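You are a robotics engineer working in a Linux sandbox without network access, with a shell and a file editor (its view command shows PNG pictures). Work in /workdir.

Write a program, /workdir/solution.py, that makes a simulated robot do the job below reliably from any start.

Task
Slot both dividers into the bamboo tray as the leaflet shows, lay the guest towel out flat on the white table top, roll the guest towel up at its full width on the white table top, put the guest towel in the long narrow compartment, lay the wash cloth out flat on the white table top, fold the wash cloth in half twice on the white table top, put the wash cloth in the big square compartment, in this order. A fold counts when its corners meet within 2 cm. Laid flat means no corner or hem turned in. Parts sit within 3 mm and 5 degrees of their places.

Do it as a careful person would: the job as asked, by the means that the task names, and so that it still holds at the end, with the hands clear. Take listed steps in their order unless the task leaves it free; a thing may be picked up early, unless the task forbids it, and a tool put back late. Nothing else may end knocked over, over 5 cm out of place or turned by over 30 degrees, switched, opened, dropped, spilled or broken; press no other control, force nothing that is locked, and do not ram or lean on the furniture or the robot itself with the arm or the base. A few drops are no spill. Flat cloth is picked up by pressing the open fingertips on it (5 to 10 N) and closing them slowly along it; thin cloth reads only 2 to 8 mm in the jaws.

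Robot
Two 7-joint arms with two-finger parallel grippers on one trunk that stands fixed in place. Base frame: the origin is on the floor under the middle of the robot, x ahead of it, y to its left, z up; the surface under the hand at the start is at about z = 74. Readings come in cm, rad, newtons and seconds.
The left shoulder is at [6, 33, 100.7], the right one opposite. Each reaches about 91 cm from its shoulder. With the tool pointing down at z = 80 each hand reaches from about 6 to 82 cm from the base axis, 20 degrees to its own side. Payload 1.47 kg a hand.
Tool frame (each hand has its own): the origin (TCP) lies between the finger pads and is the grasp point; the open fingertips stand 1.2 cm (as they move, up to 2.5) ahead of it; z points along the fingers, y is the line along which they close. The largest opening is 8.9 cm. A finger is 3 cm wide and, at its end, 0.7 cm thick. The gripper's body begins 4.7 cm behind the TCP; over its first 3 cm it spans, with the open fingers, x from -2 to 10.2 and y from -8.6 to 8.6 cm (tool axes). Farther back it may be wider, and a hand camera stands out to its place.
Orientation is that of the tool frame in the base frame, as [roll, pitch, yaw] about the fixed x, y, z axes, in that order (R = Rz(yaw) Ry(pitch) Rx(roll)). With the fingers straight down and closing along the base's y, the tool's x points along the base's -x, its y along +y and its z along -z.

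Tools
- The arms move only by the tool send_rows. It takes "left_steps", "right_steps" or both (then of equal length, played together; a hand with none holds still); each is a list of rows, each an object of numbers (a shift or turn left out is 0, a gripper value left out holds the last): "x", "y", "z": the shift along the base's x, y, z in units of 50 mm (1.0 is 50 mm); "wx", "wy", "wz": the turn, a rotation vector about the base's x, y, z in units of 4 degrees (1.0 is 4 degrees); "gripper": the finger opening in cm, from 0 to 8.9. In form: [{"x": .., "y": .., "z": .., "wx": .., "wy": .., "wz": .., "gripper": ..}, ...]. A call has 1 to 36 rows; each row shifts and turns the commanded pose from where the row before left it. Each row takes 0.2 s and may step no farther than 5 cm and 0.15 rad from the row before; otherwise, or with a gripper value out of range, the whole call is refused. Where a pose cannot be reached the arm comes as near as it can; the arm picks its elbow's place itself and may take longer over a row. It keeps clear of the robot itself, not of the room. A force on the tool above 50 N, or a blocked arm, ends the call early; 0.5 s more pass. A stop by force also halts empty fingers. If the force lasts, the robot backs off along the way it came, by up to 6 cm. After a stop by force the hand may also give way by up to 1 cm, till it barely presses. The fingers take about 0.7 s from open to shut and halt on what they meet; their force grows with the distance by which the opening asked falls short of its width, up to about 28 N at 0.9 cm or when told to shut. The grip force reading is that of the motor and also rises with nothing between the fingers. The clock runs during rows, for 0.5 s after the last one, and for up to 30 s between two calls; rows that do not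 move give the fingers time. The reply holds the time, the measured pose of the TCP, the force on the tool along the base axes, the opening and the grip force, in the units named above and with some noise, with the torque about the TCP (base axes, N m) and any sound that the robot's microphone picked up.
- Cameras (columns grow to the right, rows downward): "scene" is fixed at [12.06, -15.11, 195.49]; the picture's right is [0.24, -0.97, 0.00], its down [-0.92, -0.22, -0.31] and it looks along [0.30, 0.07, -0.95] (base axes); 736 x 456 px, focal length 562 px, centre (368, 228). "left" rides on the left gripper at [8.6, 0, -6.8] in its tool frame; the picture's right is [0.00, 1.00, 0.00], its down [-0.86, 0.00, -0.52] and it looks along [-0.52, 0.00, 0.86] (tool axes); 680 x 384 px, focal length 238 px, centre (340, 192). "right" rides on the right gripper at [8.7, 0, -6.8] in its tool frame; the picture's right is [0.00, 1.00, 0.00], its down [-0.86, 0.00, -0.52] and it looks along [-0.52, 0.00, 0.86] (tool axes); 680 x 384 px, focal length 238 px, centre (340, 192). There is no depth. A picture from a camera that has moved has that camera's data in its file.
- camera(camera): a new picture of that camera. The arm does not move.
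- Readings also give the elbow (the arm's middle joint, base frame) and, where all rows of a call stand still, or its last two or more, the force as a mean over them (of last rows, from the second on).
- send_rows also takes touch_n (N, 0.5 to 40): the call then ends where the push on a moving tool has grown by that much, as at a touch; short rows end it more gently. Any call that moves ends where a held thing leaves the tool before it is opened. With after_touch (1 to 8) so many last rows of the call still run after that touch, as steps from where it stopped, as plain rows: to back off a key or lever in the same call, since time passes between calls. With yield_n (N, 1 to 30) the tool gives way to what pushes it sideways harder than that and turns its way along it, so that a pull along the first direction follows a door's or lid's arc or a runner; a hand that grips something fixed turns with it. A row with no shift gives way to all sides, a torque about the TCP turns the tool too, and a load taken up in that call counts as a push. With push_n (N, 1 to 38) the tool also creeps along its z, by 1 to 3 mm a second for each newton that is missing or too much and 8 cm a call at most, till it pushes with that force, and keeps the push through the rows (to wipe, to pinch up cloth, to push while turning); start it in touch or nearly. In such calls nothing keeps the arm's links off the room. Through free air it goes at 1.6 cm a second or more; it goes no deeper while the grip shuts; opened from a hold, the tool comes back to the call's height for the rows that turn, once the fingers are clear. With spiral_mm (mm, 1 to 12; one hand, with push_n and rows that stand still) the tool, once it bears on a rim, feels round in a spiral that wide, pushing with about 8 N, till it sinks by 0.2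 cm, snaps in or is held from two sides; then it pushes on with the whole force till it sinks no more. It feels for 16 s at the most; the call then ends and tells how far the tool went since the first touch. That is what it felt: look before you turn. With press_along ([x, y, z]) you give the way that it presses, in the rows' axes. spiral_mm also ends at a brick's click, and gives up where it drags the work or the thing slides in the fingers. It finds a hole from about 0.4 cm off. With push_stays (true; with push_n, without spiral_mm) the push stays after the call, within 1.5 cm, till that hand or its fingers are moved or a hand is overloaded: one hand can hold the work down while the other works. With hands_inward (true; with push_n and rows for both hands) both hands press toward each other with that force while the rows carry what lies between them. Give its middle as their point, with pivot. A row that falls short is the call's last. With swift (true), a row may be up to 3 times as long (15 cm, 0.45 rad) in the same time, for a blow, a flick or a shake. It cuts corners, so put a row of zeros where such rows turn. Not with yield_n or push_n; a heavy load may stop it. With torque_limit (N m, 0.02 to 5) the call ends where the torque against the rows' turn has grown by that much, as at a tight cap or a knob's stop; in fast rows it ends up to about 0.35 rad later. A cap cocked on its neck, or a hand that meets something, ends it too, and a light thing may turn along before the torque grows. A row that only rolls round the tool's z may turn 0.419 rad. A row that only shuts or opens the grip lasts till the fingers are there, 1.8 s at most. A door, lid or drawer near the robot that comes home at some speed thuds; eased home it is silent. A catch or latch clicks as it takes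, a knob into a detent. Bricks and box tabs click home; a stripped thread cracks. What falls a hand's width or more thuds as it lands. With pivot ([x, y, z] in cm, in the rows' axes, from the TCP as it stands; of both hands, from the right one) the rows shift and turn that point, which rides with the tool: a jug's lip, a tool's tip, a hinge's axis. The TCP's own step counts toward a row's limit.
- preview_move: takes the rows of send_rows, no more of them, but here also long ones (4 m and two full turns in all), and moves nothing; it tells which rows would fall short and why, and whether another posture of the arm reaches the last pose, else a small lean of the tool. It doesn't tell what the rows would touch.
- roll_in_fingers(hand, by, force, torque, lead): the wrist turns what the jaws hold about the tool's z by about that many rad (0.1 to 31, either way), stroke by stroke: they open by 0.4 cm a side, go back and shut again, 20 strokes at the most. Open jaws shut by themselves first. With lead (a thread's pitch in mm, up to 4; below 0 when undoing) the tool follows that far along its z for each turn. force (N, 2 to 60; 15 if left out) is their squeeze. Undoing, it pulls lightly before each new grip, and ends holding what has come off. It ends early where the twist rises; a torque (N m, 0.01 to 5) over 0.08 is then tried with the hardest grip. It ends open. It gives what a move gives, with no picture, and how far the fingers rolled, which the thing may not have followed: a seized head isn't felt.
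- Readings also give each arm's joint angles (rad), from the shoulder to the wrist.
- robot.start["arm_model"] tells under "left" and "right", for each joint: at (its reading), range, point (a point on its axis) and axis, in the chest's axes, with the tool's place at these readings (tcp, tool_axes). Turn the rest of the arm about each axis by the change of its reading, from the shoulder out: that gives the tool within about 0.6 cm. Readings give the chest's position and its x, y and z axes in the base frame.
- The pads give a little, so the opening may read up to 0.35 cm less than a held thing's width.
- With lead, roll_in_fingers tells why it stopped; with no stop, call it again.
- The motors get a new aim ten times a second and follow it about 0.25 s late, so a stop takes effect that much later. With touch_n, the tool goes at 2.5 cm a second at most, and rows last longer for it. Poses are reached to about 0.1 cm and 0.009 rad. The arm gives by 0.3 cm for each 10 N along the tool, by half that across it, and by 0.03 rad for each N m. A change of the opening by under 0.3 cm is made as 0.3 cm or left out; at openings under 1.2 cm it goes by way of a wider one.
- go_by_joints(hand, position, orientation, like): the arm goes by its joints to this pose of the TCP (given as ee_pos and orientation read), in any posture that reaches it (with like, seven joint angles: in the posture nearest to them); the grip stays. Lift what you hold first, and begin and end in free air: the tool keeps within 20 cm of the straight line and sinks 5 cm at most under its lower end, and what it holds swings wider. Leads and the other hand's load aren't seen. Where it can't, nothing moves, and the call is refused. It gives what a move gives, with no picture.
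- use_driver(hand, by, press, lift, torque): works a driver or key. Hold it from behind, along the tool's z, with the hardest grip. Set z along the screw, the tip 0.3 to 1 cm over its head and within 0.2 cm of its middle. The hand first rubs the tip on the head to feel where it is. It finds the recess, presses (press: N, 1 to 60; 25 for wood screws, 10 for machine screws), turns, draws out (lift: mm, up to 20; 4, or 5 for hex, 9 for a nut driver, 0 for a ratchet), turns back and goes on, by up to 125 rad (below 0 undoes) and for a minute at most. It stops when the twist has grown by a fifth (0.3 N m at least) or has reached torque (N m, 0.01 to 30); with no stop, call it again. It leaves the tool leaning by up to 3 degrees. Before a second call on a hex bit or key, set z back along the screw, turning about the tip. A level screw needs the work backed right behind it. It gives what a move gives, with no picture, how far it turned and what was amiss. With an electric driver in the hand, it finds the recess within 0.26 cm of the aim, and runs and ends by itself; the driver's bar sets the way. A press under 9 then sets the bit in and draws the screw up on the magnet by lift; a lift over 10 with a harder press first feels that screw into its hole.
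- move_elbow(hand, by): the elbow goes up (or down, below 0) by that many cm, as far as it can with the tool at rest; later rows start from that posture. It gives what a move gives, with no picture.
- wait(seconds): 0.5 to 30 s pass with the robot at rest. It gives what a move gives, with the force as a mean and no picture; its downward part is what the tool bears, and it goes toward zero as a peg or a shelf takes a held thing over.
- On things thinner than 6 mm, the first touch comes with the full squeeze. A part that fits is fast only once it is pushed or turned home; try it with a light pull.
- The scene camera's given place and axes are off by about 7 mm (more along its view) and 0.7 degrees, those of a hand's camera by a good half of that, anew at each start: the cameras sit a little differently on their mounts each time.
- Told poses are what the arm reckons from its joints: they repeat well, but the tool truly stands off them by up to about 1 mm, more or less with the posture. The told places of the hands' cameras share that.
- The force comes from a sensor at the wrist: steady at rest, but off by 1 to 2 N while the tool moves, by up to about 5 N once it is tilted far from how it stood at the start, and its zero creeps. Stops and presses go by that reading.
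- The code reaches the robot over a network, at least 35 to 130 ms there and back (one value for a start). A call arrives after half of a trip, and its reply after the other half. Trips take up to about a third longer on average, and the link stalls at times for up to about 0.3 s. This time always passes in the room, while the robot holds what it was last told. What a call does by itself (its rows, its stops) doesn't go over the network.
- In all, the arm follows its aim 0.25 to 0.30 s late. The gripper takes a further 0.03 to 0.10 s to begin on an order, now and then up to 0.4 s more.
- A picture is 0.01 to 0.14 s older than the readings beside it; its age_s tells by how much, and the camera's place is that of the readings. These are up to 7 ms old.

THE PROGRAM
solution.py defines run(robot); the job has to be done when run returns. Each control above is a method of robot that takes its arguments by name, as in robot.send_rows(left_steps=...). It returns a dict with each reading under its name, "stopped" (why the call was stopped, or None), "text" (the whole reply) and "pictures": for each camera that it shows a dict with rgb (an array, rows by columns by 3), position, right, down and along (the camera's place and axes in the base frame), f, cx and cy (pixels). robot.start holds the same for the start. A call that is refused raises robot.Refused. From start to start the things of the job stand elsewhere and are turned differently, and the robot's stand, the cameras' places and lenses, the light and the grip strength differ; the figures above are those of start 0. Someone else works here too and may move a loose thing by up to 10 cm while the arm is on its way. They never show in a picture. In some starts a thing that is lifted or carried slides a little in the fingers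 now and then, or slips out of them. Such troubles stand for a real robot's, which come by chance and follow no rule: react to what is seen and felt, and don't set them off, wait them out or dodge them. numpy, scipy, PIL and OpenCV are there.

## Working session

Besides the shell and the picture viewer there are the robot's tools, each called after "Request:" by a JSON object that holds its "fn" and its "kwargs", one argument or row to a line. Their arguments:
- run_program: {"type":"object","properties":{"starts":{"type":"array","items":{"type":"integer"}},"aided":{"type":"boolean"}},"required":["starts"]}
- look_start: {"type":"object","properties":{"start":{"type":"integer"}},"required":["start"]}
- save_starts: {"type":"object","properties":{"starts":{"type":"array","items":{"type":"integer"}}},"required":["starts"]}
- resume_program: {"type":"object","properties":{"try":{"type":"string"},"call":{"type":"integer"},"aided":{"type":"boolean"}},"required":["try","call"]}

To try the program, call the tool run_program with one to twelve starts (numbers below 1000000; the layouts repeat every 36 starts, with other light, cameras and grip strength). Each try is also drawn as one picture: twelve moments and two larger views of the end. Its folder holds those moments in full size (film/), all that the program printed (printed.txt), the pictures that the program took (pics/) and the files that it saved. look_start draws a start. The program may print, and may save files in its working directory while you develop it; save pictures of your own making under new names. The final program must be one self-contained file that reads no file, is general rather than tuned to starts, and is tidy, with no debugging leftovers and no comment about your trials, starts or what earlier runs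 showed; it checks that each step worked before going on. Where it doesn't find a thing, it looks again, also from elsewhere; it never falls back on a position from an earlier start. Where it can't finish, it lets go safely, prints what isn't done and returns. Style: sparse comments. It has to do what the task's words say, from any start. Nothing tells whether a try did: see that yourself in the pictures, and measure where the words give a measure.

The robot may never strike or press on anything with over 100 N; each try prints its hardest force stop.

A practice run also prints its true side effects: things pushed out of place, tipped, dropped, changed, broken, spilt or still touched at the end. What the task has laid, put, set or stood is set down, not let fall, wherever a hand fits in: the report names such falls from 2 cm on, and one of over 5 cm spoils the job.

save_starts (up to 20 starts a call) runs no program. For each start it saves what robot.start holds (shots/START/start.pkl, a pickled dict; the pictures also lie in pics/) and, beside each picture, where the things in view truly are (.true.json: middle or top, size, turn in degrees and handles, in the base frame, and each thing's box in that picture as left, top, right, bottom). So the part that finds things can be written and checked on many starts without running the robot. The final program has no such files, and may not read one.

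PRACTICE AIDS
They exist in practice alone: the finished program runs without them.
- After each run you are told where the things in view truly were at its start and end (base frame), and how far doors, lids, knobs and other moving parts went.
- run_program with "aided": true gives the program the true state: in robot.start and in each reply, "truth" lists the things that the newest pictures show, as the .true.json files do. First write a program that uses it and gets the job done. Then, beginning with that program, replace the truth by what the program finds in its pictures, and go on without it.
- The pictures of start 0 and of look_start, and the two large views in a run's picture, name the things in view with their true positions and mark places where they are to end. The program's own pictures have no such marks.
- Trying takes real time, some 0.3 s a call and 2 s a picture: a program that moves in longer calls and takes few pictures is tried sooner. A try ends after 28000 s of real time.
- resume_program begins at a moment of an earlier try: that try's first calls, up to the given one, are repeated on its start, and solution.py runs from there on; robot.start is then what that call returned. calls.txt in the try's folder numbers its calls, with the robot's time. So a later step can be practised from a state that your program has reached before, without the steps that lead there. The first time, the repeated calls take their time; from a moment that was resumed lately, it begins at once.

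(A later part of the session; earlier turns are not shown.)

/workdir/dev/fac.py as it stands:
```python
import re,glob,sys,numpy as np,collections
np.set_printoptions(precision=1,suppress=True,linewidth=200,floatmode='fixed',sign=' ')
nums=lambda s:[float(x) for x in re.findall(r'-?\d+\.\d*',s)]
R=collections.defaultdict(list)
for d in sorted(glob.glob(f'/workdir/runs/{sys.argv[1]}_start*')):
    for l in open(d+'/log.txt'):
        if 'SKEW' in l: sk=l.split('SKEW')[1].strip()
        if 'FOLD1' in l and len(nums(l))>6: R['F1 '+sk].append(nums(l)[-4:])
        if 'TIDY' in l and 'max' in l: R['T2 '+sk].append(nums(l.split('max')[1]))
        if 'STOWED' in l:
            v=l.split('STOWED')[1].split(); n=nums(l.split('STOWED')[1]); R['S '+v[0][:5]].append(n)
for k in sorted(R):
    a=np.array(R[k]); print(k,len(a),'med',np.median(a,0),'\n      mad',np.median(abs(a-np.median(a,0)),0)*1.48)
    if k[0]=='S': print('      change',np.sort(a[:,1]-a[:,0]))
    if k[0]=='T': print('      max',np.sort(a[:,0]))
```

Request:
{"fn": "run_program", "kwargs": {
  "starts": [1356,1357,1358,1359,1360,1361,1362,1363,1364,1365,1366,1367],
  "aided": true
}}

```text
start 1356: the program ran to its end; ended at 580 s after 238 calls; force stops 0; side effects: none; picture: runs/077_start1356/film.png
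truly, at the start (base frame, cm): bamboo tray middle [46.3, -50.0, 76.2], turned -103.0 degrees; long divider middle [66.2, -5.7, 76.9], turned -80.0 degrees; short divider middle [61.6, -6.5, 76.9], turned -80.0 degrees; guest towel middle [38.0, 30.8, 76.2], its own corners [[27.0, 26.5, 74.4], [37.2, 21.4, 76.0], [51.3, 21.4, 74.4], [29.8, 33.7, 79.0]], 28% lying open; white table top top [59.0, -5.0, 74.0], turned -90.0 degrees; long narrow compartment top [48.5, -40.2, 74.6], turned -103.0 degrees; wash cloth middle [63.1, 28.6, 75.9], its own corners [[69.7, 17.3, 74.3], [65.1, 30.3, 74.3], [63.3, 39.9, 74.3], [53.0, 22.4, 74.8]], 33% lying open; big square compartment top [38.9, -53.5, 74.6], turned -103.0 degrees; divider rack middle [64.2, -6.8, 74.9], turned -80.0 degrees
truly, at the end (base frame, cm): bamboo tray middle [46.3, -50.0, 76.2], turned -103.0 degrees; long divider middle [66.2, -5.7, 76.9], turned -80.0 degrees; short divider middle [61.6, -6.5, 76.9], turned -80.0 degrees; guest towel middle [75.2, 56.1, 75.6], its own corners [[63.0, 45.1, 74.7], [72.6, 46.4, 76.7], [86.2, 45.8, 74.6], [67.5, 59.2, 77.1]], 34% lying open; white table top top [59.0, -5.0, 74.0], turned -90.0 degrees; long narrow compartment top [48.5, -40.2, 74.6], turned -103.0 degrees; wash cloth middle [43.5, 31.4, 75.6], its own corners [[49.8, 36.0, 74.3], [45.4, 14.7, 76.0], [39.0, 38.2, 77.2], [37.7, 40.3, 74.5]], 32% lying open; big square compartment top [38.9, -53.5, 74.6], turned -103.0 degrees; divider rack middle [64.2, -6.8, 74.9], turned -80.0 degrees

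start 1357: the program ran to its end; ended at 500 s after 212 calls; force stops 0; side effects: none; picture: runs/077_start1357/film.png
truly, at the start (base frame, cm): bamboo tray middle [52.4, -50.3, 76.2], turned 7.0 degrees; long divider middle [65.4, -14.2, 76.9], turned -67.0 degrees; short divider middle [61.1, -16.0, 76.9], turned -67.0 degrees; guest towel middle [42.8, 27.0, 76.2], its own corners [[31.6, 23.2, 74.4], [43.7, 17.2, 77.5], [55.6, 16.8, 74.4], [34.6, 30.3, 79.1]], 29% lying open; white table top top [64.0, -10.0, 74.0], turned -90.0 degrees; long narrow compartment top [42.4, -51.4, 74.6], turned 7.0 degrees; wash cloth middle [71.7, 18.9, 76.1], its own corners [[78.3, 7.2, 74.3], [73.8, 21.0, 74.2], [72.5, 29.1, 74.9], [64.2, 13.9, 74.8]], 29% lying open; big square compartment top [58.2, -56.2, 74.6], turned 7.0 degrees; divider rack middle [63.7, -15.7, 74.9], turned -67.0 degrees
truly, at the end (base frame, cm): bamboo tray middle [52.4, -50.3, 76.2], turned 7.0 degrees; long divider middle [65.4, -14.2, 76.9], turned -67.0 degrees; short divider middle [61.1, -16.0, 76.9], turned -67.0 degrees; guest towel middle [78.4, 50.1, 75.9], its own corners [[73.0, 37.1, 74.6], [83.9, 42.3, 77.6], [93.0, 45.7, 74.7], [69.7, 50.1, 79.7]], 30% lying open; white table top top [64.0, -10.0, 74.0], turned -90.0 degrees; long narrow compartment top [42.4, -51.4, 74.6], turned 7.0 degrees; wash cloth middle [45.9, 10.0, 75.2], its own corners [[51.6, 2.8, 75.5], [52.5, 4.8, 76.0], [51.7, 3.5, 74.3], [52.0, 2.9, 74.9]], 28% lying open; big square compartment top [58.2, -56.2, 74.6], turned 7.0 degrees; divider rack middle [63.7, -15.7, 74.9], turned -67.0 degrees

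start 1358: the program ran to its end; ended at 588 s after 245 calls; force stops 0; side effects: none; picture: runs/077_start1358/film.png
truly, at the start (base frame, cm): bamboo tray middle [58.8, -41.8, 76.2], turned -6.0 degrees; long divider middle [85.6, 0.7, 76.5], turned -80.0 degrees; short divider middle [68.0, 0.3, 76.9], turned -114.0 degrees; guest towel middle [47.7, 35.3, 76.2], its own corners [[36.5, 32.6, 74.5], [47.0, 25.0, 77.1], [58.9, 24.5, 74.7], [39.0, 38.6, 78.8]], 28% lying open; white table top top [69.0, 0.0, 74.0], turned -90.0 degrees; long narrow compartment top [48.8, -40.8, 74.6], turned -6.0 degrees; wash cloth middle [75.1, 29.0, 76.1], its own corners [[82.5, 17.8, 74.3], [77.5, 31.2, 74.2], [75.8, 39.5, 74.7], [67.6, 24.5, 74.8]], 30% lying open; big square compartment top [63.2, -48.8, 74.6], turned -6.0 degrees
truly, at the end (base frame, cm): bamboo tray middle [58.8, -41.8, 76.2], turned -6.0 degrees; long divider middle [85.6, 0.7, 76.5], turned -80.0 degrees; short divider middle [68.0, 0.3, 76.9], turned -114.0 degrees; guest towel middle [80.3, 61.0, 75.6], its own corners [[68.2, 47.2, 74.5], [86.8, 52.6, 77.8], [91.8, 56.6, 74.7], [72.5, 58.1, 77.3]], 36% lying open; white table top top [69.0, 0.0, 74.0], turned -90.0 degrees; long narrow compartment top [48.8, -40.8, 74.6], turned -6.0 degrees; wash cloth middle [47.0, 25.3, 75.2], its own corners [[51.8, 19.0, 76.1], [53.5, 18.1, 75.2], [53.9, 18.5, 74.6], [53.8, 19.6, 74.3]], 28% lying open; big square compartment top [63.2, -48.8, 74.6], turned -6.0 degrees; divider rack middle [70.0, -1.4, 74.9], turned -114.0 degrees

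start 1359: the program ran to its end; ended at 576 s after 235 calls; force stops 0; side effects: none; picture: runs/077_start1359/film.png
truly, at the start (base frame, cm): bamboo tray middle [51.4, -38.9, 76.2], turned -87.0 degrees; long divider middle [68.3, -4.5, 76.9], turned -93.0 degrees; short divider middle [63.7, -4.2, 76.9], turned -93.0 degrees; guest towel middle [42.2, 35.7, 76.1], its own corners [[31.3, 32.6, 74.4], [41.8, 25.0, 77.3], [54.1, 25.3, 74.6], [33.6, 39.3, 77.7]], 29% lying open; white table top top [64.0, -5.0, 74.0], turned -90.0 degrees; long narrow compartment top [50.9, -28.9, 74.6], turned -87.0 degrees; wash cloth middle [74.3, 24.8, 76.0], its own corners [[80.2, 13.2, 74.3], [76.9, 26.4, 74.3], [77.1, 35.2, 74.9], [63.7, 18.9, 74.8]], 33% lying open; big square compartment top [45.2, -44.3, 74.6], turned -87.0 degrees; divider rack middle [66.1, -5.1, 74.9], turned -93.0 degrees
truly, at the end (base frame, cm): bamboo tray middle [51.4, -38.9, 76.2], turned -87.0 degrees; long divider middle [68.3, -4.5, 76.9], turned -93.0 degrees; short divider middle [63.7, -4.2, 76.9], turned -93.0 degrees; guest towel middle [78.0, 57.6, 75.5], its own corners [[65.6, 44.3, 74.5], [82.6, 47.3, 76.9], [93.6, 54.3, 74.6], [70.0, 56.6, 76.6]], 39% lying open; white table top top [64.0, -5.0, 74.0], turned -90.0 degrees; long narrow compartment top [50.9, -28.9, 74.6], turned -87.0 degrees; wash cloth middle [54.3, 29.0, 74.3], its own corners [[40.7, 43.0, 74.3], [68.3, 42.8, 74.5], [68.3, 15.3, 74.3], [40.6, 15.3, 74.3]], 100% lying open; big square compartment top [45.2, -44.3, 74.6], turned -87.0 degrees; divider rack middle [66.1, -5.1, 74.9], turned -93.0 degrees

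start 1360: the program ran to its end; ended at 599 s after 248 calls; force stops 0; side effects: none; picture: runs/077_start1360/film.png
truly, at the start (base frame, cm): bamboo tray middle [59.2, -64.4, 76.2], turned -89.0 degrees; long divider middle [68.7, -29.4, 76.9], turned -93.0 degrees; short divider middle [64.1, -29.1, 76.9], turned -93.0 degrees; guest towel middle [47.0, 15.9, 76.1], its own corners [[36.2, 11.0, 74.5], [50.2, 5.6, 77.1], [59.4, 7.1, 74.7], [40.1, 19.5, 76.4]], 28% lying open; white table top top [69.0, -20.0, 74.0], turned -90.0 degrees; long narrow compartment top [59.0, -54.4, 74.6], turned -89.0 degrees; wash cloth middle [76.2, 13.7, 75.9], its own corners [[86.8, 5.0, 74.3], [77.9, 16.0, 74.2], [74.1, 24.6, 74.3], [68.1, 5.5, 74.8]], 33% lying open; big square compartment top [52.8, -69.6, 74.6], turned -89.0 degrees; divider rack middle [66.5, -30.0, 74.9], turned -93.0 degrees
truly, at the end (base frame, cm): bamboo tray middle [59.2, -64.4, 76.2], turned -89.0 degrees; long divider middle [68.7, -29.4, 76.9], turned -93.0 degrees; short divider middle [64.1, -29.1, 76.9], turned -93.0 degrees; guest towel middle [76.5, 37.7, 75.8], its own corners [[63.3, 26.4, 74.5], [81.6, 25.8, 74.5], [86.4, 30.8, 74.7], [69.3, 39.3, 78.2]], 35% lying open; white table top top [69.0, -20.0, 74.0], turned -90.0 degrees; long narrow compartment top [59.0, -54.4, 74.6], turned -89.0 degrees; wash cloth middle [53.5, -69.8, 76.0], its own corners [[60.0, -75.4, 76.5], [59.9, -76.4, 75.8], [59.5, -76.9, 75.0], [60.5, -74.8, 74.9]], 27% lying open; big square compartment top [52.8, -69.6, 74.6], turned -89.0 degrees; leaflet middle [90.6, -60.5, 87.3], turned -95.0 degrees

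start 1361: the program ran to its end; ended at 588 s after 234 calls; force stops 0; side effects: none; picture: runs/077_start1361/film.png
truly, at the start (base frame, cm): bamboo tray middle [52.9, -54.7, 76.2], turned -10.0 degrees; long divider middle [64.9, -14.6, 76.9], turned -72.0 degrees; short divider middle [60.5, -16.0, 76.9], turned -72.0 degrees; guest towel middle [47.3, 19.7, 76.1], its own corners [[36.4, 17.9, 74.5], [46.9, 11.4, 75.1], [57.6, 7.6, 74.8], [39.1, 24.3, 78.1]], 28% lying open; white table top top [69.0, -15.0, 74.0], turned -90.0 degrees; long narrow compartment top [43.0, -52.8, 74.6], turned -10.0 degrees; wash cloth middle [75.3, 19.5, 76.0], its own corners [[83.7, 9.8, 74.3], [77.7, 21.5, 74.3], [76.3, 30.0, 74.5], [65.8, 14.5, 74.8]], 32% lying open; big square compartment top [56.7, -62.0, 74.6], turned -10.0 degrees
truly, at the end (base frame, cm): bamboo tray middle [52.9, -54.7, 76.2], turned -10.0 degrees; long divider middle [64.9, -14.6, 76.9], turned -72.0 degrees; short divider middle [60.5, -16.0, 76.9], turned -72.0 degrees; guest towel middle [79.4, 46.9, 75.4], its own corners [[63.6, 43.2, 74.6], [75.0, 39.2, 78.4], [83.1, 32.3, 74.5], [73.2, 51.9, 77.2]], 37% lying open; white table top top [69.0, -15.0, 74.0], turned -90.0 degrees; long narrow compartment top [43.0, -52.8, 74.6], turned -10.0 degrees; wash cloth middle [55.2, 16.7, 74.6], its own corners [[68.9, 28.0, 74.3], [68.0, 4.2, 75.0], [49.4, 18.5, 74.3], [41.9, 29.3, 74.3]], 75% lying open; big square compartment top [56.7, -62.0, 74.6], turned -10.0 degrees; divider rack middle [63.1, -16.0, 74.9], turned -72.0 degrees

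start 1362: the program ran to its end; ended at 578 s after 226 calls; force stops 0; side effects: none; picture: runs/077_start1362/film.png
truly, at the start (base frame, cm): bamboo tray middle [48.7, -39.0, 76.2], turned -3.0 degrees; long divider middle [60.9, 0.1, 76.9], turned -73.0 degrees; short divider middle [56.5, -1.2, 76.9], turned -73.0 degrees; guest towel middle [42.6, 32.6, 76.2], its own corners [[32.2, 27.8, 74.5], [42.6, 22.9, 76.1], [55.3, 23.5, 74.8], [33.8, 35.0, 78.4]], 28% lying open; white table top top [64.0, -5.0, 74.0], turned -90.0 degrees; long narrow compartment top [38.6, -38.6, 74.6], turned -3.0 degrees; wash cloth middle [75.0, 27.3, 75.9], its own corners [[79.4, 14.5, 74.3], [77.4, 28.5, 74.2], [77.8, 37.9, 74.3], [64.4, 23.6, 74.8]], 32% lying open; big square compartment top [53.4, -45.8, 74.6], turned -3.0 degrees; divider rack middle [59.1, -1.2, 74.9], turned -73.0 degrees; leaflet middle [84.3, -45.2, 87.3], turned -87.0 degrees
truly, at the end (base frame, cm): bamboo tray middle [48.7, -39.0, 76.2], turned -3.0 degrees; long divider middle [60.9, 0.1, 76.9], turned -73.0 degrees; short divider middle [56.5, -1.2, 76.9], turned -73.0 degrees; guest towel middle [78.6, 56.8, 75.9], its own corners [[75.1, 43.8, 74.5], [81.5, 47.9, 77.4], [91.1, 50.7, 74.7], [69.2, 57.9, 78.6]], 31% lying open; white table top top [64.0, -5.0, 74.0], turned -90.0 degrees; long narrow compartment top [38.6, -38.6, 74.6], turned -3.0 degrees; wash cloth middle [45.7, 39.7, 75.3], its own corners [[48.1, 38.8, 74.5], [45.5, 21.8, 74.4], [35.6, 46.1, 74.3], [52.3, 45.3, 74.3]], 40% lying open; big square compartment top [53.4, -45.8, 74.6], turned -3.0 degrees

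start 1363: the program ran to its end; ended at 579 s after 233 calls; force stops 0; side effects: none; picture: runs/077_start1363/film.png
truly, at the start (base frame, cm): bamboo tray middle [57.5, -51.4, 76.2], turned 0.0 degrees; long divider middle [70.6, -12.8, 76.9], turned -75.0 degrees; short divider middle [66.1, -14.0, 76.9], turned -75.0 degrees; guest towel middle [46.8, 23.1, 76.2], its own corners [[35.7, 18.8, 74.4], [50.2, 15.5, 75.2], [60.9, 14.0, 74.4], [38.4, 25.4, 78.8]], 27% lying open; white table top top [69.0, -10.0, 74.0], turned -90.0 degrees; long narrow compartment top [47.5, -51.4, 74.6], turned 0.0 degrees; wash cloth middle [71.5, 21.7, 76.0], its own corners [[78.3, 10.2, 74.3], [73.3, 23.3, 74.3], [70.5, 32.9, 74.3], [62.7, 16.4, 74.8]], 31% lying open; big square compartment top [62.5, -58.0, 74.6], turned 0.0 degrees; divider rack middle [68.7, -14.1, 74.9], turned -75.0 degrees
truly, at the end (base frame, cm): bamboo tray middle [57.5, -51.4, 76.2], turned 0.0 degrees; long divider middle [70.6, -12.8, 76.9], turned -75.0 degrees; short divider middle [66.1, -14.0, 76.9], turned -75.0 degrees; guest towel middle [77.7, 48.8, 75.7], its own corners [[60.7, 41.7, 74.5], [83.2, 40.5, 76.8], [87.2, 37.4, 75.0], [70.4, 49.7, 76.8]], 36% lying open; white table top top [69.0, -10.0, 74.0], turned -90.0 degrees; long narrow compartment top [47.5, -51.4, 74.6], turned 0.0 degrees; wash cloth middle [43.4, 25.2, 75.1], its own corners [[44.0, 6.6, 75.2], [39.6, 33.3, 77.4], [37.6, 41.7, 74.6], [51.8, 29.0, 74.7]], 42% lying open; big square compartment top [62.5, -58.0, 74.6], turned 0.0 degrees; divider rack middle [68.7, -14.1, 74.9], turned -75.0 degrees

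start 1364: the program ran to its end; ended at 599 s after 252 calls; force stops 0; side effects: none; picture: runs/077_start1364/film.png
truly, at the start (base frame, cm): bamboo tray middle [51.5, -42.6, 76.2], turned -173.0 degrees; long divider middle [67.6, -5.9, 76.9], turned -82.0 degrees; short divider middle [63.1, -6.6, 76.9], turned -82.0 degrees; guest towel middle [41.2, 36.4, 76.2], its own corners [[30.2, 32.0, 74.5], [44.6, 29.8, 74.3], [55.2, 27.2, 74.4], [32.7, 38.6, 78.9]], 27% lying open; white table top top [64.0, -5.0, 74.0], turned -90.0 degrees; long narrow compartment top [61.5, -41.4, 74.6], turned -173.0 degrees; wash cloth middle [69.8, 28.2, 76.0], its own corners [[78.2, 19.0, 74.3], [72.3, 30.4, 74.2], [70.9, 38.2, 74.7], [59.8, 20.7, 74.8]], 34% lying open; big square compartment top [45.7, -36.7, 74.6], turned -173.0 degrees; divider rack middle [65.7, -7.0, 74.9], turned -82.0 degrees
truly, at the end (base frame, cm): bamboo tray middle [51.5, -42.6, 76.2], turned -173.0 degrees; long divider middle [67.6, -5.9, 76.9], turned -82.0 degrees; short divider middle [63.1, -6.6, 76.9], turned -82.0 degrees; guest towel middle [77.4, 55.0, 75.8], its own corners [[65.7, 44.6, 74.5], [81.1, 49.3, 74.3], [91.1, 46.3, 74.6], [69.5, 57.8, 78.7]], 32% lying open; white table top top [64.0, -5.0, 74.0], turned -90.0 degrees; long narrow compartment top [61.5, -41.4, 74.6], turned -173.0 degrees; wash cloth middle [46.6, -36.8, 76.0], its own corners [[53.2, -43.2, 74.9], [53.9, -41.1, 74.9], [53.2, -41.8, 76.7], [53.3, -43.4, 76.2]], 25% lying open; big square compartment top [45.7, -36.7, 74.6], turned -173.0 degrees; leaflet middle [86.1, -45.0, 87.3], turned -94.0 degrees; divider rack middle [65.7, -7.0, 74.9], turned -82.0 degrees

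start 1365: the program ran to its end; ended at 495 s after 220 calls; force stops 0; side effects: none; picture: runs/077_start1365/film.png
truly, at the start (base frame, cm): bamboo tray middle [42.6, -19.8, 76.2], turned -177.0 degrees; long divider middle [67.1, -11.0, 76.9], turned -90.0 degrees; short divider middle [62.5, -11.0, 76.9], turned -90.0 degrees; guest towel middle [37.0, 33.7, 76.1], its own corners [[25.9, 30.4, 74.5], [39.1, 23.0, 77.0], [48.7, 23.4, 74.9], [28.3, 36.0, 78.6]], 29% lying open; white table top top [59.0, -5.0, 74.0], turned -90.0 degrees; long narrow compartment top [52.7, -19.2, 74.6], turned -177.0 degrees; wash cloth middle [63.7, 20.4, 76.0], its own corners [[69.4, 9.0, 74.3], [66.1, 21.7, 74.3], [66.6, 31.5, 74.3], [52.8, 15.7, 74.8]], 32% lying open; big square compartment top [37.2, -13.6, 74.6], turned -177.0 degrees
truly, at the end (base frame, cm): bamboo tray middle [42.6, -19.8, 76.2], turned -177.0 degrees; long divider middle [67.1, -11.0, 76.9], turned -90.0 degrees; short divider middle [62.5, -11.0, 76.9], turned -90.0 degrees; guest towel middle [74.0, 54.1, 75.5], its own corners [[62.6, 43.0, 74.5], [73.2, 44.7, 76.9], [86.5, 45.7, 74.8], [65.7, 56.4, 77.4]], 34% lying open; white table top top [59.0, -5.0, 74.0], turned -90.0 degrees; long narrow compartment top [52.7, -19.2, 74.6], turned -177.0 degrees; wash cloth middle [37.9, -13.7, 76.0], its own corners [[44.4, -20.6, 76.5], [44.6, -20.1, 75.6], [44.4, -19.0, 74.9], [44.5, -18.7, 76.7]], 25% lying open; big square compartment top [37.2, -13.6, 74.6], turned -177.0 degrees; divider rack middle [65.0, -11.8, 74.9], turned -90.0 degrees; leaflet middle [79.8, -43.0, 87.3], turned -88.0 degrees

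start 1366: the program ran to its end; ended at 567 s after 230 calls; force stops 0; side effects: none; picture: runs/077_start1366/film.png
truly, at the start (base frame, cm): bamboo tray middle [51.0, -55.0, 76.2], turned -178.0 degrees; long divider middle [73.8, -11.7, 76.9], turned -67.0 degrees; short divider middle [69.5, -13.5, 76.9], turned -67.0 degrees; guest towel middle [41.8, 21.0, 76.2], its own corners [[30.3, 17.7, 74.5], [42.3, 11.7, 76.3], [53.7, 10.9, 74.6], [33.4, 24.0, 79.0]], 29% lying open; white table top top [64.0, -10.0, 74.0], turned -90.0 degrees; long narrow compartment top [61.1, -54.6, 74.6], turned -178.0 degrees; wash cloth middle [70.7, 17.1, 76.1], its own corners [[73.2, 4.1, 74.3], [73.4, 17.7, 74.3], [75.0, 27.4, 74.3], [61.0, 16.9, 74.7]], 30% lying open; big square compartment top [45.8, -48.7, 74.6], turned -178.0 degrees
truly, at the end (base frame, cm): bamboo tray middle [51.0, -55.0, 76.2], turned -178.0 degrees; long divider middle [73.8, -11.7, 76.9], turned -67.0 degrees; short divider middle [69.5, -13.5, 76.9], turned -67.0 degrees; guest towel middle [80.5, 51.0, 75.6], its own corners [[66.0, 47.0, 74.5], [77.0, 39.1, 74.3], [87.6, 37.9, 74.5], [74.5, 59.0, 76.4]], 37% lying open; white table top top [64.0, -10.0, 74.0], turned -90.0 degrees; long narrow compartment top [61.1, -54.6, 74.6], turned -178.0 degrees; wash cloth middle [58.9, 20.7, 74.9], its own corners [[44.8, 29.7, 74.3], [53.2, 29.4, 74.8], [59.3, 8.1, 74.6], [55.5, 14.0, 77.6]], 54% lying open; big square compartment top [45.8, -48.7, 74.6], turned -178.0 degrees; divider rack middle [72.1, -13.2, 74.9], turned -67.0 degrees

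start 1367: the program ran to its end; ended at 483 s after 199 calls; force stops 0; side effects: none; picture: runs/077_start1367/film.png
truly, at the start (base frame, cm): bamboo tray middle [52.0, -42.6, 76.2], turned -4.0 degrees; long divider middle [61.3, -4.0, 76.9], turned -81.0 degrees; short divider middle [56.7, -4.7, 76.9], turned -81.0 degrees; guest towel middle [41.3, 35.5, 76.2], its own corners [[30.1, 32.0, 74.5], [43.9, 25.5, 76.9], [54.4, 25.4, 74.5], [32.9, 38.1, 78.8]], 29% lying open; white table top top [64.0, -5.0, 74.0], turned -90.0 degrees; long narrow compartment top [42.0, -41.9, 74.6], turned -4.0 degrees; wash cloth middle [69.9, 27.7, 76.0], its own corners [[80.1, 19.8, 74.3], [71.2, 30.2, 74.2], [66.5, 38.4, 74.3], [63.3, 17.9, 74.8]], 33% lying open; big square compartment top [56.6, -49.4, 74.6], turned -4.0 degrees; divider rack middle [59.3, -5.0, 74.9], turned -81.0 degrees
truly, at the end (base frame, cm): bamboo tray middle [52.0, -42.6, 76.2], turned -4.0 degrees; long divider middle [61.3, -4.0, 76.9], turned -81.0 degrees; short divider middle [56.7, -4.7, 76.9], turned -81.0 degrees; guest towel middle [77.9, 56.7, 75.8], its own corners [[72.7, 43.0, 74.5], [84.2, 49.8, 77.6], [91.0, 51.1, 74.7], [69.3, 55.5, 78.9]], 32% lying open; long narrow compartment top [42.0, -41.9, 74.6], turned -4.0 degrees; wash cloth middle [46.8, 20.6, 75.2], its own corners [[53.5, 14.4, 74.7], [53.5, 15.3, 74.3], [53.3, 15.7, 77.1], [53.5, 14.0, 75.3]], 27% lying open; big square compartment top [56.6, -49.4, 74.6], turned -4.0 degrees; divider rack middle [59.3, -5.0, 74.9], turned -81.0 degrees
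```

```bash
cd /workdir; for d in runs/077_*; do echo == $d; grep -E "FOLD1|TIDY|TRAY|SPREAD|EXC|LOST|in_tray" $d/log.txt | cut -c1-190; done
```

```text
== runs/077_start1356
[122 289s] SPREAD 0.25 (np.float64(0.73), [[-0.1, 0.6], [0.6, 0.4]]) img 1
[126 298s] SPREAD 1.05 (np.float64(1.26), [[1.0, -0.3], [0.6, 0.9]]) img 2
[126 298s] FOLD1 True 13.9x28.0 gap0.7 [ 0.4 -1.2] [-0.2 -0.7]
[140 330s] SPREAD 2.15 (np.float64(2.02), [[0.2, 0.6], [0.9, 0.5], [1.8, 0.6], [-0.2, 0.8]]) img 3
[140 330s] TIDY False [ 14.2  14.1 198.    0. ] max 2.0 s[1.1 0.4 0.  2. ] t[0.  0.2 0.4 0.1]
== runs/077_start1357
[119 267s] FOLD1 False 13.6x28.1 gap0.9 [-6.2 -1.4] [-5.7 -1.6]
[194 460s] SPREAD 0.25 (np.float64(0.73), [[0.7, 0.2], [0.0, -0.0]]) img 1
[198 469s] SPREAD 0.92 (np.float64(0.82), [[0.8, 0.3], [0.0, 0.5]]) img 2
[198 469s] FOLD1 True 13.7x27.9 gap0.7 [-0.8  0.2] [ 0.2 -0.7]
[212 500s] SPREAD 2.31 (np.float64(2.19), [[0.1, 1.1], [2.1, 0.3], [0.8, 1.1], [0.2, 0.7]]) img 3
[212 500s] TIDY False [ 14.5  14.7 206.    1.9] max 2.2 s[0.7 0.1 0.  2. ] t[0.8 0.5 0.9 0. ]
== runs/077_start1358
[132 302s] SPREAD 0.28 (np.float64(1.02), [[1.1, 0.5], [0.1, 0.7]]) img 1
[136 311s] SPREAD 2.02 (np.float64(1.98), [[1.4, -0.4], [0.0, 1.1]]) img 2
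[136 311s] FOLD1 False 13.9x28.5 gap1.2 [ 1.4 -1.4] [-0.2 -1. ]
[227 546s] SPREAD 0.39 (np.float64(1.0), [[0.0, 0.6], [1.0, 0.7]]) img 3
[231 554s] SPREAD 1.66 (np.float64(1.58), [[1.6, -0.2], [1.2, 1.3]]) img 4
[231 554s] FOLD1 True 14.0x28.3 gap1.2 [ 0.5 -1.5] [ 0.1 -1. ]
[245 588s] SPREAD 2.14 (np.float64(2.16), [[0.9, 2.0], [0.1, 0.3], [0.5, -0.1], [1.6, 0.1]]) img 5
[245 588s] TIDY False [ 14.3  13.8 195.1   3.3] max 2.2 s[1.5 0.4 0.  0.9] t[0.1 0.  0.4 2.1]
== runs/077_start1359
[115 265s] SPREAD 0.21 (np.float64(1.1), [[0.8, 0.7], [-0.3, 0.7]]) img 1
[119 274s] SPREAD 1.31 (np.float64(1.0), [[0.4, 1.1], [1.0, 0.2]]) img 2
[119 274s] FOLD1 True 13.8x28.1 gap1.0 [ 0.6 -0.8] [ 0.1 -1.1]
[133 308s] SPREAD 1.53 (np.float64(1.46), [[1.5, 0.4], [0.5, 0.3], [0.4, 0.2], [1.8, 0.4]]) img 3
[133 308s] TIDY True [ 14.6  13.8 197.5   0. ] max 1.5 s[1.1 0.1 0.  1.4] t[0.2 0.1 0.  0.2]
[146 343s] in_tray wash cloth (np.float64(12.9), 1.7) 78.7
[149 347s] SPREAD 1.53 (np.float64(1.77), [[1.7, -0.2], [0.9, -0.3], [0.2, 0.7], [1.7, 0.5]]) img 5
[149 347s] TRAY True [ 14.8  13.2 185.5   0. ] max 1.8 s[1.5 0.6 0.  1.5] t[0.1 0.  1.  0.8]
== runs/077_start1360
[95 212s] SPREAD 0.16 (np.float64(1.1), [[-0.2, 0.1], [0.9, 0.1]]) img 1
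[99 222s] SPREAD 0.98 (np.float64(1.26), [[0.3, 0.3], [0.7, 1.5]]) img 2
[99 222s] FOLD1 True 13.5x28.2 gap0.6 [-0.4 -1.2] [ 0.1 -1.1]
[113 254s] SPREAD 1.92 (np.float64(1.8), [[1.5, 0.4], [-0.2, 1.0], [-0.2, 1.0], [0.9, 1.1]]) img 3
[113 254s] TIDY False [ 14.   14.5 201.8   0. ] max 1.8 s[1.1 0.  0.  1.7] t[0.7 0.6 0.6 0. ]
[214 518s] SPREAD 0.21 (np.float64(1.12), [[-0.2, 0.5], [0.9, 0.2]]) img 5
[218 527s] SPREAD 1.43 (np.float64(1.43), [[0.7, -0.1], [0.5, 1.4]]) img 6
[218 527s] FOLD1 True 13.7x28.5 gap0.8 [ 0.3 -1.4] [-0.2 -1.1]
[232 560s] SPREAD 1.57 (np.float64(1.61), [[1.4, 0.4], [0.2, 0.4], [-0.2, 0.7], [1.0, 0.4]]) img 7
[232 560s] TIDY True [ 14.4  14.  200.6   0. ] max 1.6 s[1.2 0.  0.4 1.6] t[0.1 0.3 0.  0.1]
[245 595s] in_tray wash cloth (np.float64(13.7), 0.6) 78.3
[248 599s] SPREAD 1.51 (np.float64(2.33), [[1.1, 0.6], [0.1, 0.7], [-0.3, 1.2], [1.7, 0.1]]) img 9
[248 599s] TRAY True [ 14.5  14.  198.2   0. ] max 2.3 s[2.1 0.  0.5 1.5] t[0.  1.1 0.7 0.5]
== runs/077_start1361
[138 323s] SPREAD 0.14 (np.float64(0.71), [[0.1, 0.5], [0.8, 0.5]]) img 1
[142 332s] SPREAD 0.55 (np.float64(0.6), [[0.5, 0.6], [0.4, 0.0]]) img 2
[142 332s] FOLD1 True 13.8x28.1 gap0.7 [ 0.  -0.6] [ 0.1 -0.7]
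[156 365s] SPREAD 1.88 (np.float64(1.87), [[0.3, 0.7], [-0.1, 1.0], [1.7, 0.4], [1.1, 0.9]]) img 3
[156 365s] TIDY True [ 14.   14.4 201.    0. ] max 1.9 s[1.2 0.4 0.  1.8] t[0.4 0.3 0.6 0. ]
[169 399s] in_tray wash cloth (np.float64(14.0), 5.2) 78.2
[172 403s] SPREAD 1.97 (np.float64(2.18), [[-0.0, -0.0], [-0.0, 1.4], [1.6, 1.2], [0.9, -0.6]]) img 5
[172 403s] TRAY False [ 14.3  14.  191.8   0.7] max 2.2 s[0.9 0.  0.  1.6] t[0.  0.6 2.  1.8]
== runs/077_start1362
[137 324s] SPREAD 0.29 (np.float64(1.71), [[-0.5, 0.7], [1.1, 1.1]]) img 1
[141 333s] SPREAD 2.58 (np.float64(2.48), [[2.3, -0.5], [0.8, 1.5]]) img 2
[141 333s] FOLD1 False 14.3x28.2 gap1.5 [ 1.7 -1.8] [ 0.6 -1.6]
== runs/077_start1363
[65 139s] LOST wash cloth ('left', 'right') [0.55, 0.0]
[127 297s] SPREAD 0.42 (np.float64(0.64), [[0.6, 1.0], [0.0, 0.6]]) img 1
[131 306s] SPREAD 1.46 (np.float64(1.3), [[0.6, 1.0], [1.0, -0.2]]) img 2
[131 306s] FOLD1 True 13.8x28.1 gap0.8 [ 0.5 -1.2] [ 0.4 -0.5]
[145 337s] SPREAD 2.25 (np.float64(2.01), [[1.1, 1.1], [0.4, 0.8], [0.1, 0.8], [2.1, 0.5]]) img 3
[145 337s] TIDY False [ 14.5  14.1 198.    0. ] max 2.0 s[1.  0.3 0.  2. ] t[0.7 0.3 0.4 0. ]
== runs/077_start1364
[118 258s] SPREAD 1.57 (np.float64(1.58), [[1.3, 0.0], [0.1, 1.0]]) img 1
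[122 266s] SPREAD 2.08 (np.float64(1.94), [[0.7, 1.7], [1.0, -0.2]]) img 2
[122 266s] FOLD1 False 13.7x28.4 gap1.0 [ 0.4 -1.9] [-0.9 -1.3]
[218 522s] SPREAD 0.32 (np.float64(0.85), [[0.1, 0.5], [0.8, 0.1]]) img 3
[222 531s] SPREAD 1.61 (np.float64(1.57), [[0.8, -0.5], [0.2, 1.0]]) img 4
[222 531s] FOLD1 True 13.8x28.3 gap0.7 [ 0.7 -1.4] [-0.3 -0.8]
[236 562s] SPREAD 1.76 (np.float64(1.81), [[0.4, 0.6], [1.2, 0.3], [1.9, 0.4], [0.1, 0.6]]) img 5
[236 562s] TIDY True [ 14.2  14.1 196.6   0.1] max 1.8 s[1.1 0.3 0.  1.8] t[0.  0.3 0.3 0.1]
[249 594s] in_tray wash cloth (np.float64(13.9), 2.8) 78.2
[252 599s] SPREAD 1.62 (np.float64(2.38), [[0.1, 0.6], [2.2, -0.2], [1.5, 0.5], [-0.1, 0.5]]) img 7
[252 599s] TRAY True [ 14.3  13.4 184.5   0.1] max 2.4 s[2.2 0.2 0.  1.6] t[0.  0.9 0.8 0.8]
== runs/077_start1365
[106 227s] SPREAD 0.19 (np.float64(0.73), [[0.2, 0.1], [0.9, -0.1]]) img 1
[110 235s] SPREAD 0.7 (np.float64(0.92), [[0.3, -0.0], [0.4, 0.9]]) img 2
[110 235s] FOLD1 True 13.7x28.1 gap0.5 [-0.2 -0.9] [-0.2 -0.7]
[124 267s] SPREAD 2.75 (np.float64(3.35), [[0.2, -0.0], [1.0, -0.3], [3.1, 0.2], [-0.2, 0.5]]) img 3
[124 267s] TIDY False [ 14.1  13.8 194.    1.1] max 3.4 s[1.2 0.5 0.  3.3] t[0.  0.2 0.8 0.5]
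[186 422s] SPREAD 0.39 (np.float64(0.71), [[0.1, 0.6], [0.6, 0.1]]) img 5
[190 431s] SPREAD 1.24 (np.float64(1.14), [[0.0, 1.2], [0.7, 0.3]]) img 6
[190 431s] FOLD1 True 13.8x28.4 gap0.6 [ 0.7 -0.9] [-0.5 -0.5]
[204 461s] SPREAD 1.44 (np.float64(1.41), [[0.2, 0.6], [0.1, 0.9], [0.8, 0.8], [1.5, 0.6]]) img 7
[204 461s] TIDY True [ 14.4  14.2 201.1   0. ] max 1.4 s[0.7 0.  0.1 1.4] t[0.2 0.3 0.1 0. ]
[217 490s] in_tray wash cloth (np.float64(14.4), 8.0) 78.2
[220 494s] SPREAD 1.99 (np.float64(1.9), [[0.0, 0.5], [0.5, 0.2], [1.6, 0.4], [1.9, 0.3]]) img 9
[220 494s] TRAY False [ 14.7  13.7 193.8   0.2] max 1.9 s[1.6 0.5 0.  1.9] t[0.2 0.  0.2 0. ]
== runs/077_start1366
[118 261s] SPREAD 0.25 (np.float64(0.82), [[0.9, -0.0], [0.1, 0.2]]) img 1
[122 270s] SPREAD 1.28 (np.float64(1.32), [[0.2, 1.2], [0.4, -0.1]]) img 2
[122 270s] FOLD1 True 13.7x28.2 gap0.9 [ 0.2 -1.3] [-0.2 -0.8]
[136 301s] SPREAD 0.83 (np.float64(1.3), [[1.4, -0.2], [0.6, -0.0], [0.2, 0.3], [1.1, 0.6]]) img 3
[136 301s] TIDY True [ 14.4  13.7 193.2   0. ] max 1.3 s[1.2 0.4 0.  0.9] t[0.  0.2 0.5 0.8]
[149 337s] in_tray wash cloth (np.float64(14.1), 0.0) 78.3
[152 341s] SPREAD 1.23 (np.float64(1.43), [[1.1, 0.4], [0.7, 0.2], [-0.2, 1.0], [1.0, 0.7]]) img 5
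[152 341s] TRAY True [ 14.4  13.6 191.2   0. ] max 1.4 s[1.3 0.9 0.  1.2] t[0.2 0.  0.8 0.5]
== runs/077_start1367
[105 237s] SPREAD 0.39 (np.float64(1.3), [[-0.3, 0.6], [0.8, 0.1]]) img 1
[109 247s] SPREAD 2.18 (np.float64(2.06), [[0.2, 1.6], [1.1, -0.3]]) img 2
[109 247s] FOLD1 False 13.8x28.3 gap1.1 [ 1.  -1.8] [-0.5 -1.2]
[181 442s] SPREAD 0.25 (np.float64(0.9), [[-0.1, 0.2], [0.8, 0.2]]) img 3
[185 451s] SPREAD 0.42 (np.float64(0.3), [[0.7, 0.4], [0.7, 0.7]]) img 4
[185 451s] FOLD1 True 13.7x28.0 gap0.6 [ 0.  -0.3] [ 0.  -0.9]
[199 483s] SPREAD 2.04 (np.float64(1.71), [[0.3, 0.5], [1.2, 0.4], [1.6, 0.6], [-0.1, 0.5]]) img 5
[199 483s] TIDY False [ 14.2  13.8 193.3   0. ] max 1.7 s[1.3 0.4 0.  1.7] t[0.  0.1 0.1 0.2]
```

```bash
cd /workdir; python3 dev/fac.py 076 2>&1 | tail -40; grep -h "STOWED V" runs/076*/log.txt | cut -d' ' -f3- | cut -c1-150
```

```text
F1 0.85 1.25 10 med [ 0.3 -1.0 -0.4 -0.9] 
      mad [ 0.3  0.1  0.2  0.3]
F1 1.1 1.1 6 med [ 0.8 -1.3 -0.7 -1.1] 
      mad [ 0.5  0.5  0.5  0.4]
S A 10 med [ 2.0  2.4  2.1 14.4 12.9  4.7  0.1  0.1 -0.1 -0.2 -0.2  0.1 -0.1 -0.1] 
      mad [ 0.4  1.2  0.2  0.2  0.6  0.6  0.4  0.1  0.1  0.1  0.6  0.1  0.1  0.3]
      change [-0.3 -0.2 -0.1 -0.1  0.0  0.0  0.2  1.0  1.4 17.0]
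S B 9 med [ 1.8  2.4  2.2 14.3 13.3  4.3  0.0  0.0  0.0 -0.2  0.0  0.1 -0.1  0.3] 
      mad [ 0.4  1.0  0.1  0.1  0.6  0.4  0.1  0.0  0.0  0.1  0.6  0.1  0.1  0.1]
      change [-0.3 -0.1 -0.1 -0.1  0.0  0.3  0.5  1.8  1.8]
S C 7 med [ 2.1  2.0  2.0 14.3 13.6  4.4  0.1  0.0  0.0 -0.1 -0.2  0.0  0.0 -0.3] 
      mad [ 0.9  0.4  0.1  0.6  0.6  0.6  0.3  0.1  0.1  0.3  0.7  0.1  0.1  0.3]
      change [-1.2  0.0  0.1  0.3  0.5  0.5  1.2]
S V 8 med [ 1.9  2.7  2.1 14.3 13.5  3.8  0.2  0.0  0.0  0.1 -0.3  0.0  0.0  0.1] 
      mad [ 0.4  0.7  0.1  0.4  0.5  0.3  0.2  0.1  0.1  0.1  0.6  0.1  0.1  0.3]
      change [ 0.0  0.2  0.2  0.4  0.4  0.7  0.9  1.1]
S brush 22 med [ 2.4  2.4  1.5 14.4 13.9  3.8  0.1  0.0  0.0  0.1 -0.1  0.0  0.0 -0.2] 
      mad [ 1.0  0.6  0.0  0.2  0.4  0.4  0.1  0.0  0.0  0.1  0.1  0.1  0.1  0.1]
      change [-0.7 -0.2 -0.1 -0.1 -0.1  0.0  0.0  0.0  0.0  0.1  0.1  0.1  0.2  0.2  0.2  0.2  0.2  0.5  0.6  0.9  1.1  1.3]
T2 0.85 1.25 10 med [ 1.8  1.1  0.2  0.0  1.6  0.0  0.6  0.6  0.2] 
      mad [ 0.3  0.3  0.2  0.0  0.3  0.0  0.4  0.3  0.4]
      max [ 1.4  1.4  1.6  1.7  1.8  1.8  1.9  2.0  2.1  2.1]
T2 1.1 1.1 6 med [ 1.8  1.2  0.0  0.1  1.4  0.0  0.4  0.5  0.6] 
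      mad [ 0.5  0.1  0.0  0.1  0.6  0.0  0.3  0.4  0.5]
      max [ 1.3  1.5  1.7  1.8  4.0  7.4]
STOWED V 0 False 1.5>1.9 w 2.03 14.6x13.9 top 2.9 ds [ 0.   0.2 -0.2  0.2] dt [ 0.1 -0.1  0.1 -0.1] img 2
STOWED V 0 True 1.6>1.6 w 2.19 14.2x13.6 top 3.7 ds [ 0.2 -0.1  0.1  0.1] dt [ 0.1  0.  -0.  -0.2] img 2
STOWED V 2 False 2.0>3.1 w 2.05 14.6x13.9 top 4.0 ds [-0.1 -0.   0.   0. ] dt [-0.8 -0.   0.   0.3] img 5
STOWED V 1 False 2.8>3.0 w 2.59 13.5x13.3 top 3.9 ds [ 0.3  0.  -0.   0.2] dt [-0.4 -0.1  0.1 -0.2] img 4
STOWED V 1 False 2.8>3.2 w 2.28 15.2x12.3 top 4.9 ds [-0.   0.1 -0.1 -0.1] dt [-0.3 -0.3  0.3 -0. ] img 4
STOWED V 0 True 1.7>1.9 w 2.12 14.2x14.1 top 3.3 ds [ 0.1 -0.1  0.1 -0. ] dt [-0.  -0.   0.   0.2] img 2
STOWED V 2 False 2.3>3.2 w 2.16 13.8x13.2 top 4.1 ds [ 0.7 -0.   0.   0. ] dt [-0.7  0.  -0.   0.1] img 9
STOWED V 0 False 1.7>2.4 w 1.81 14.4x13.4 top 3.8 ds [ 0.9 -0.1  0.1  0.3] dt [-1.6  0.1 -0.1  0.6] img 2
```

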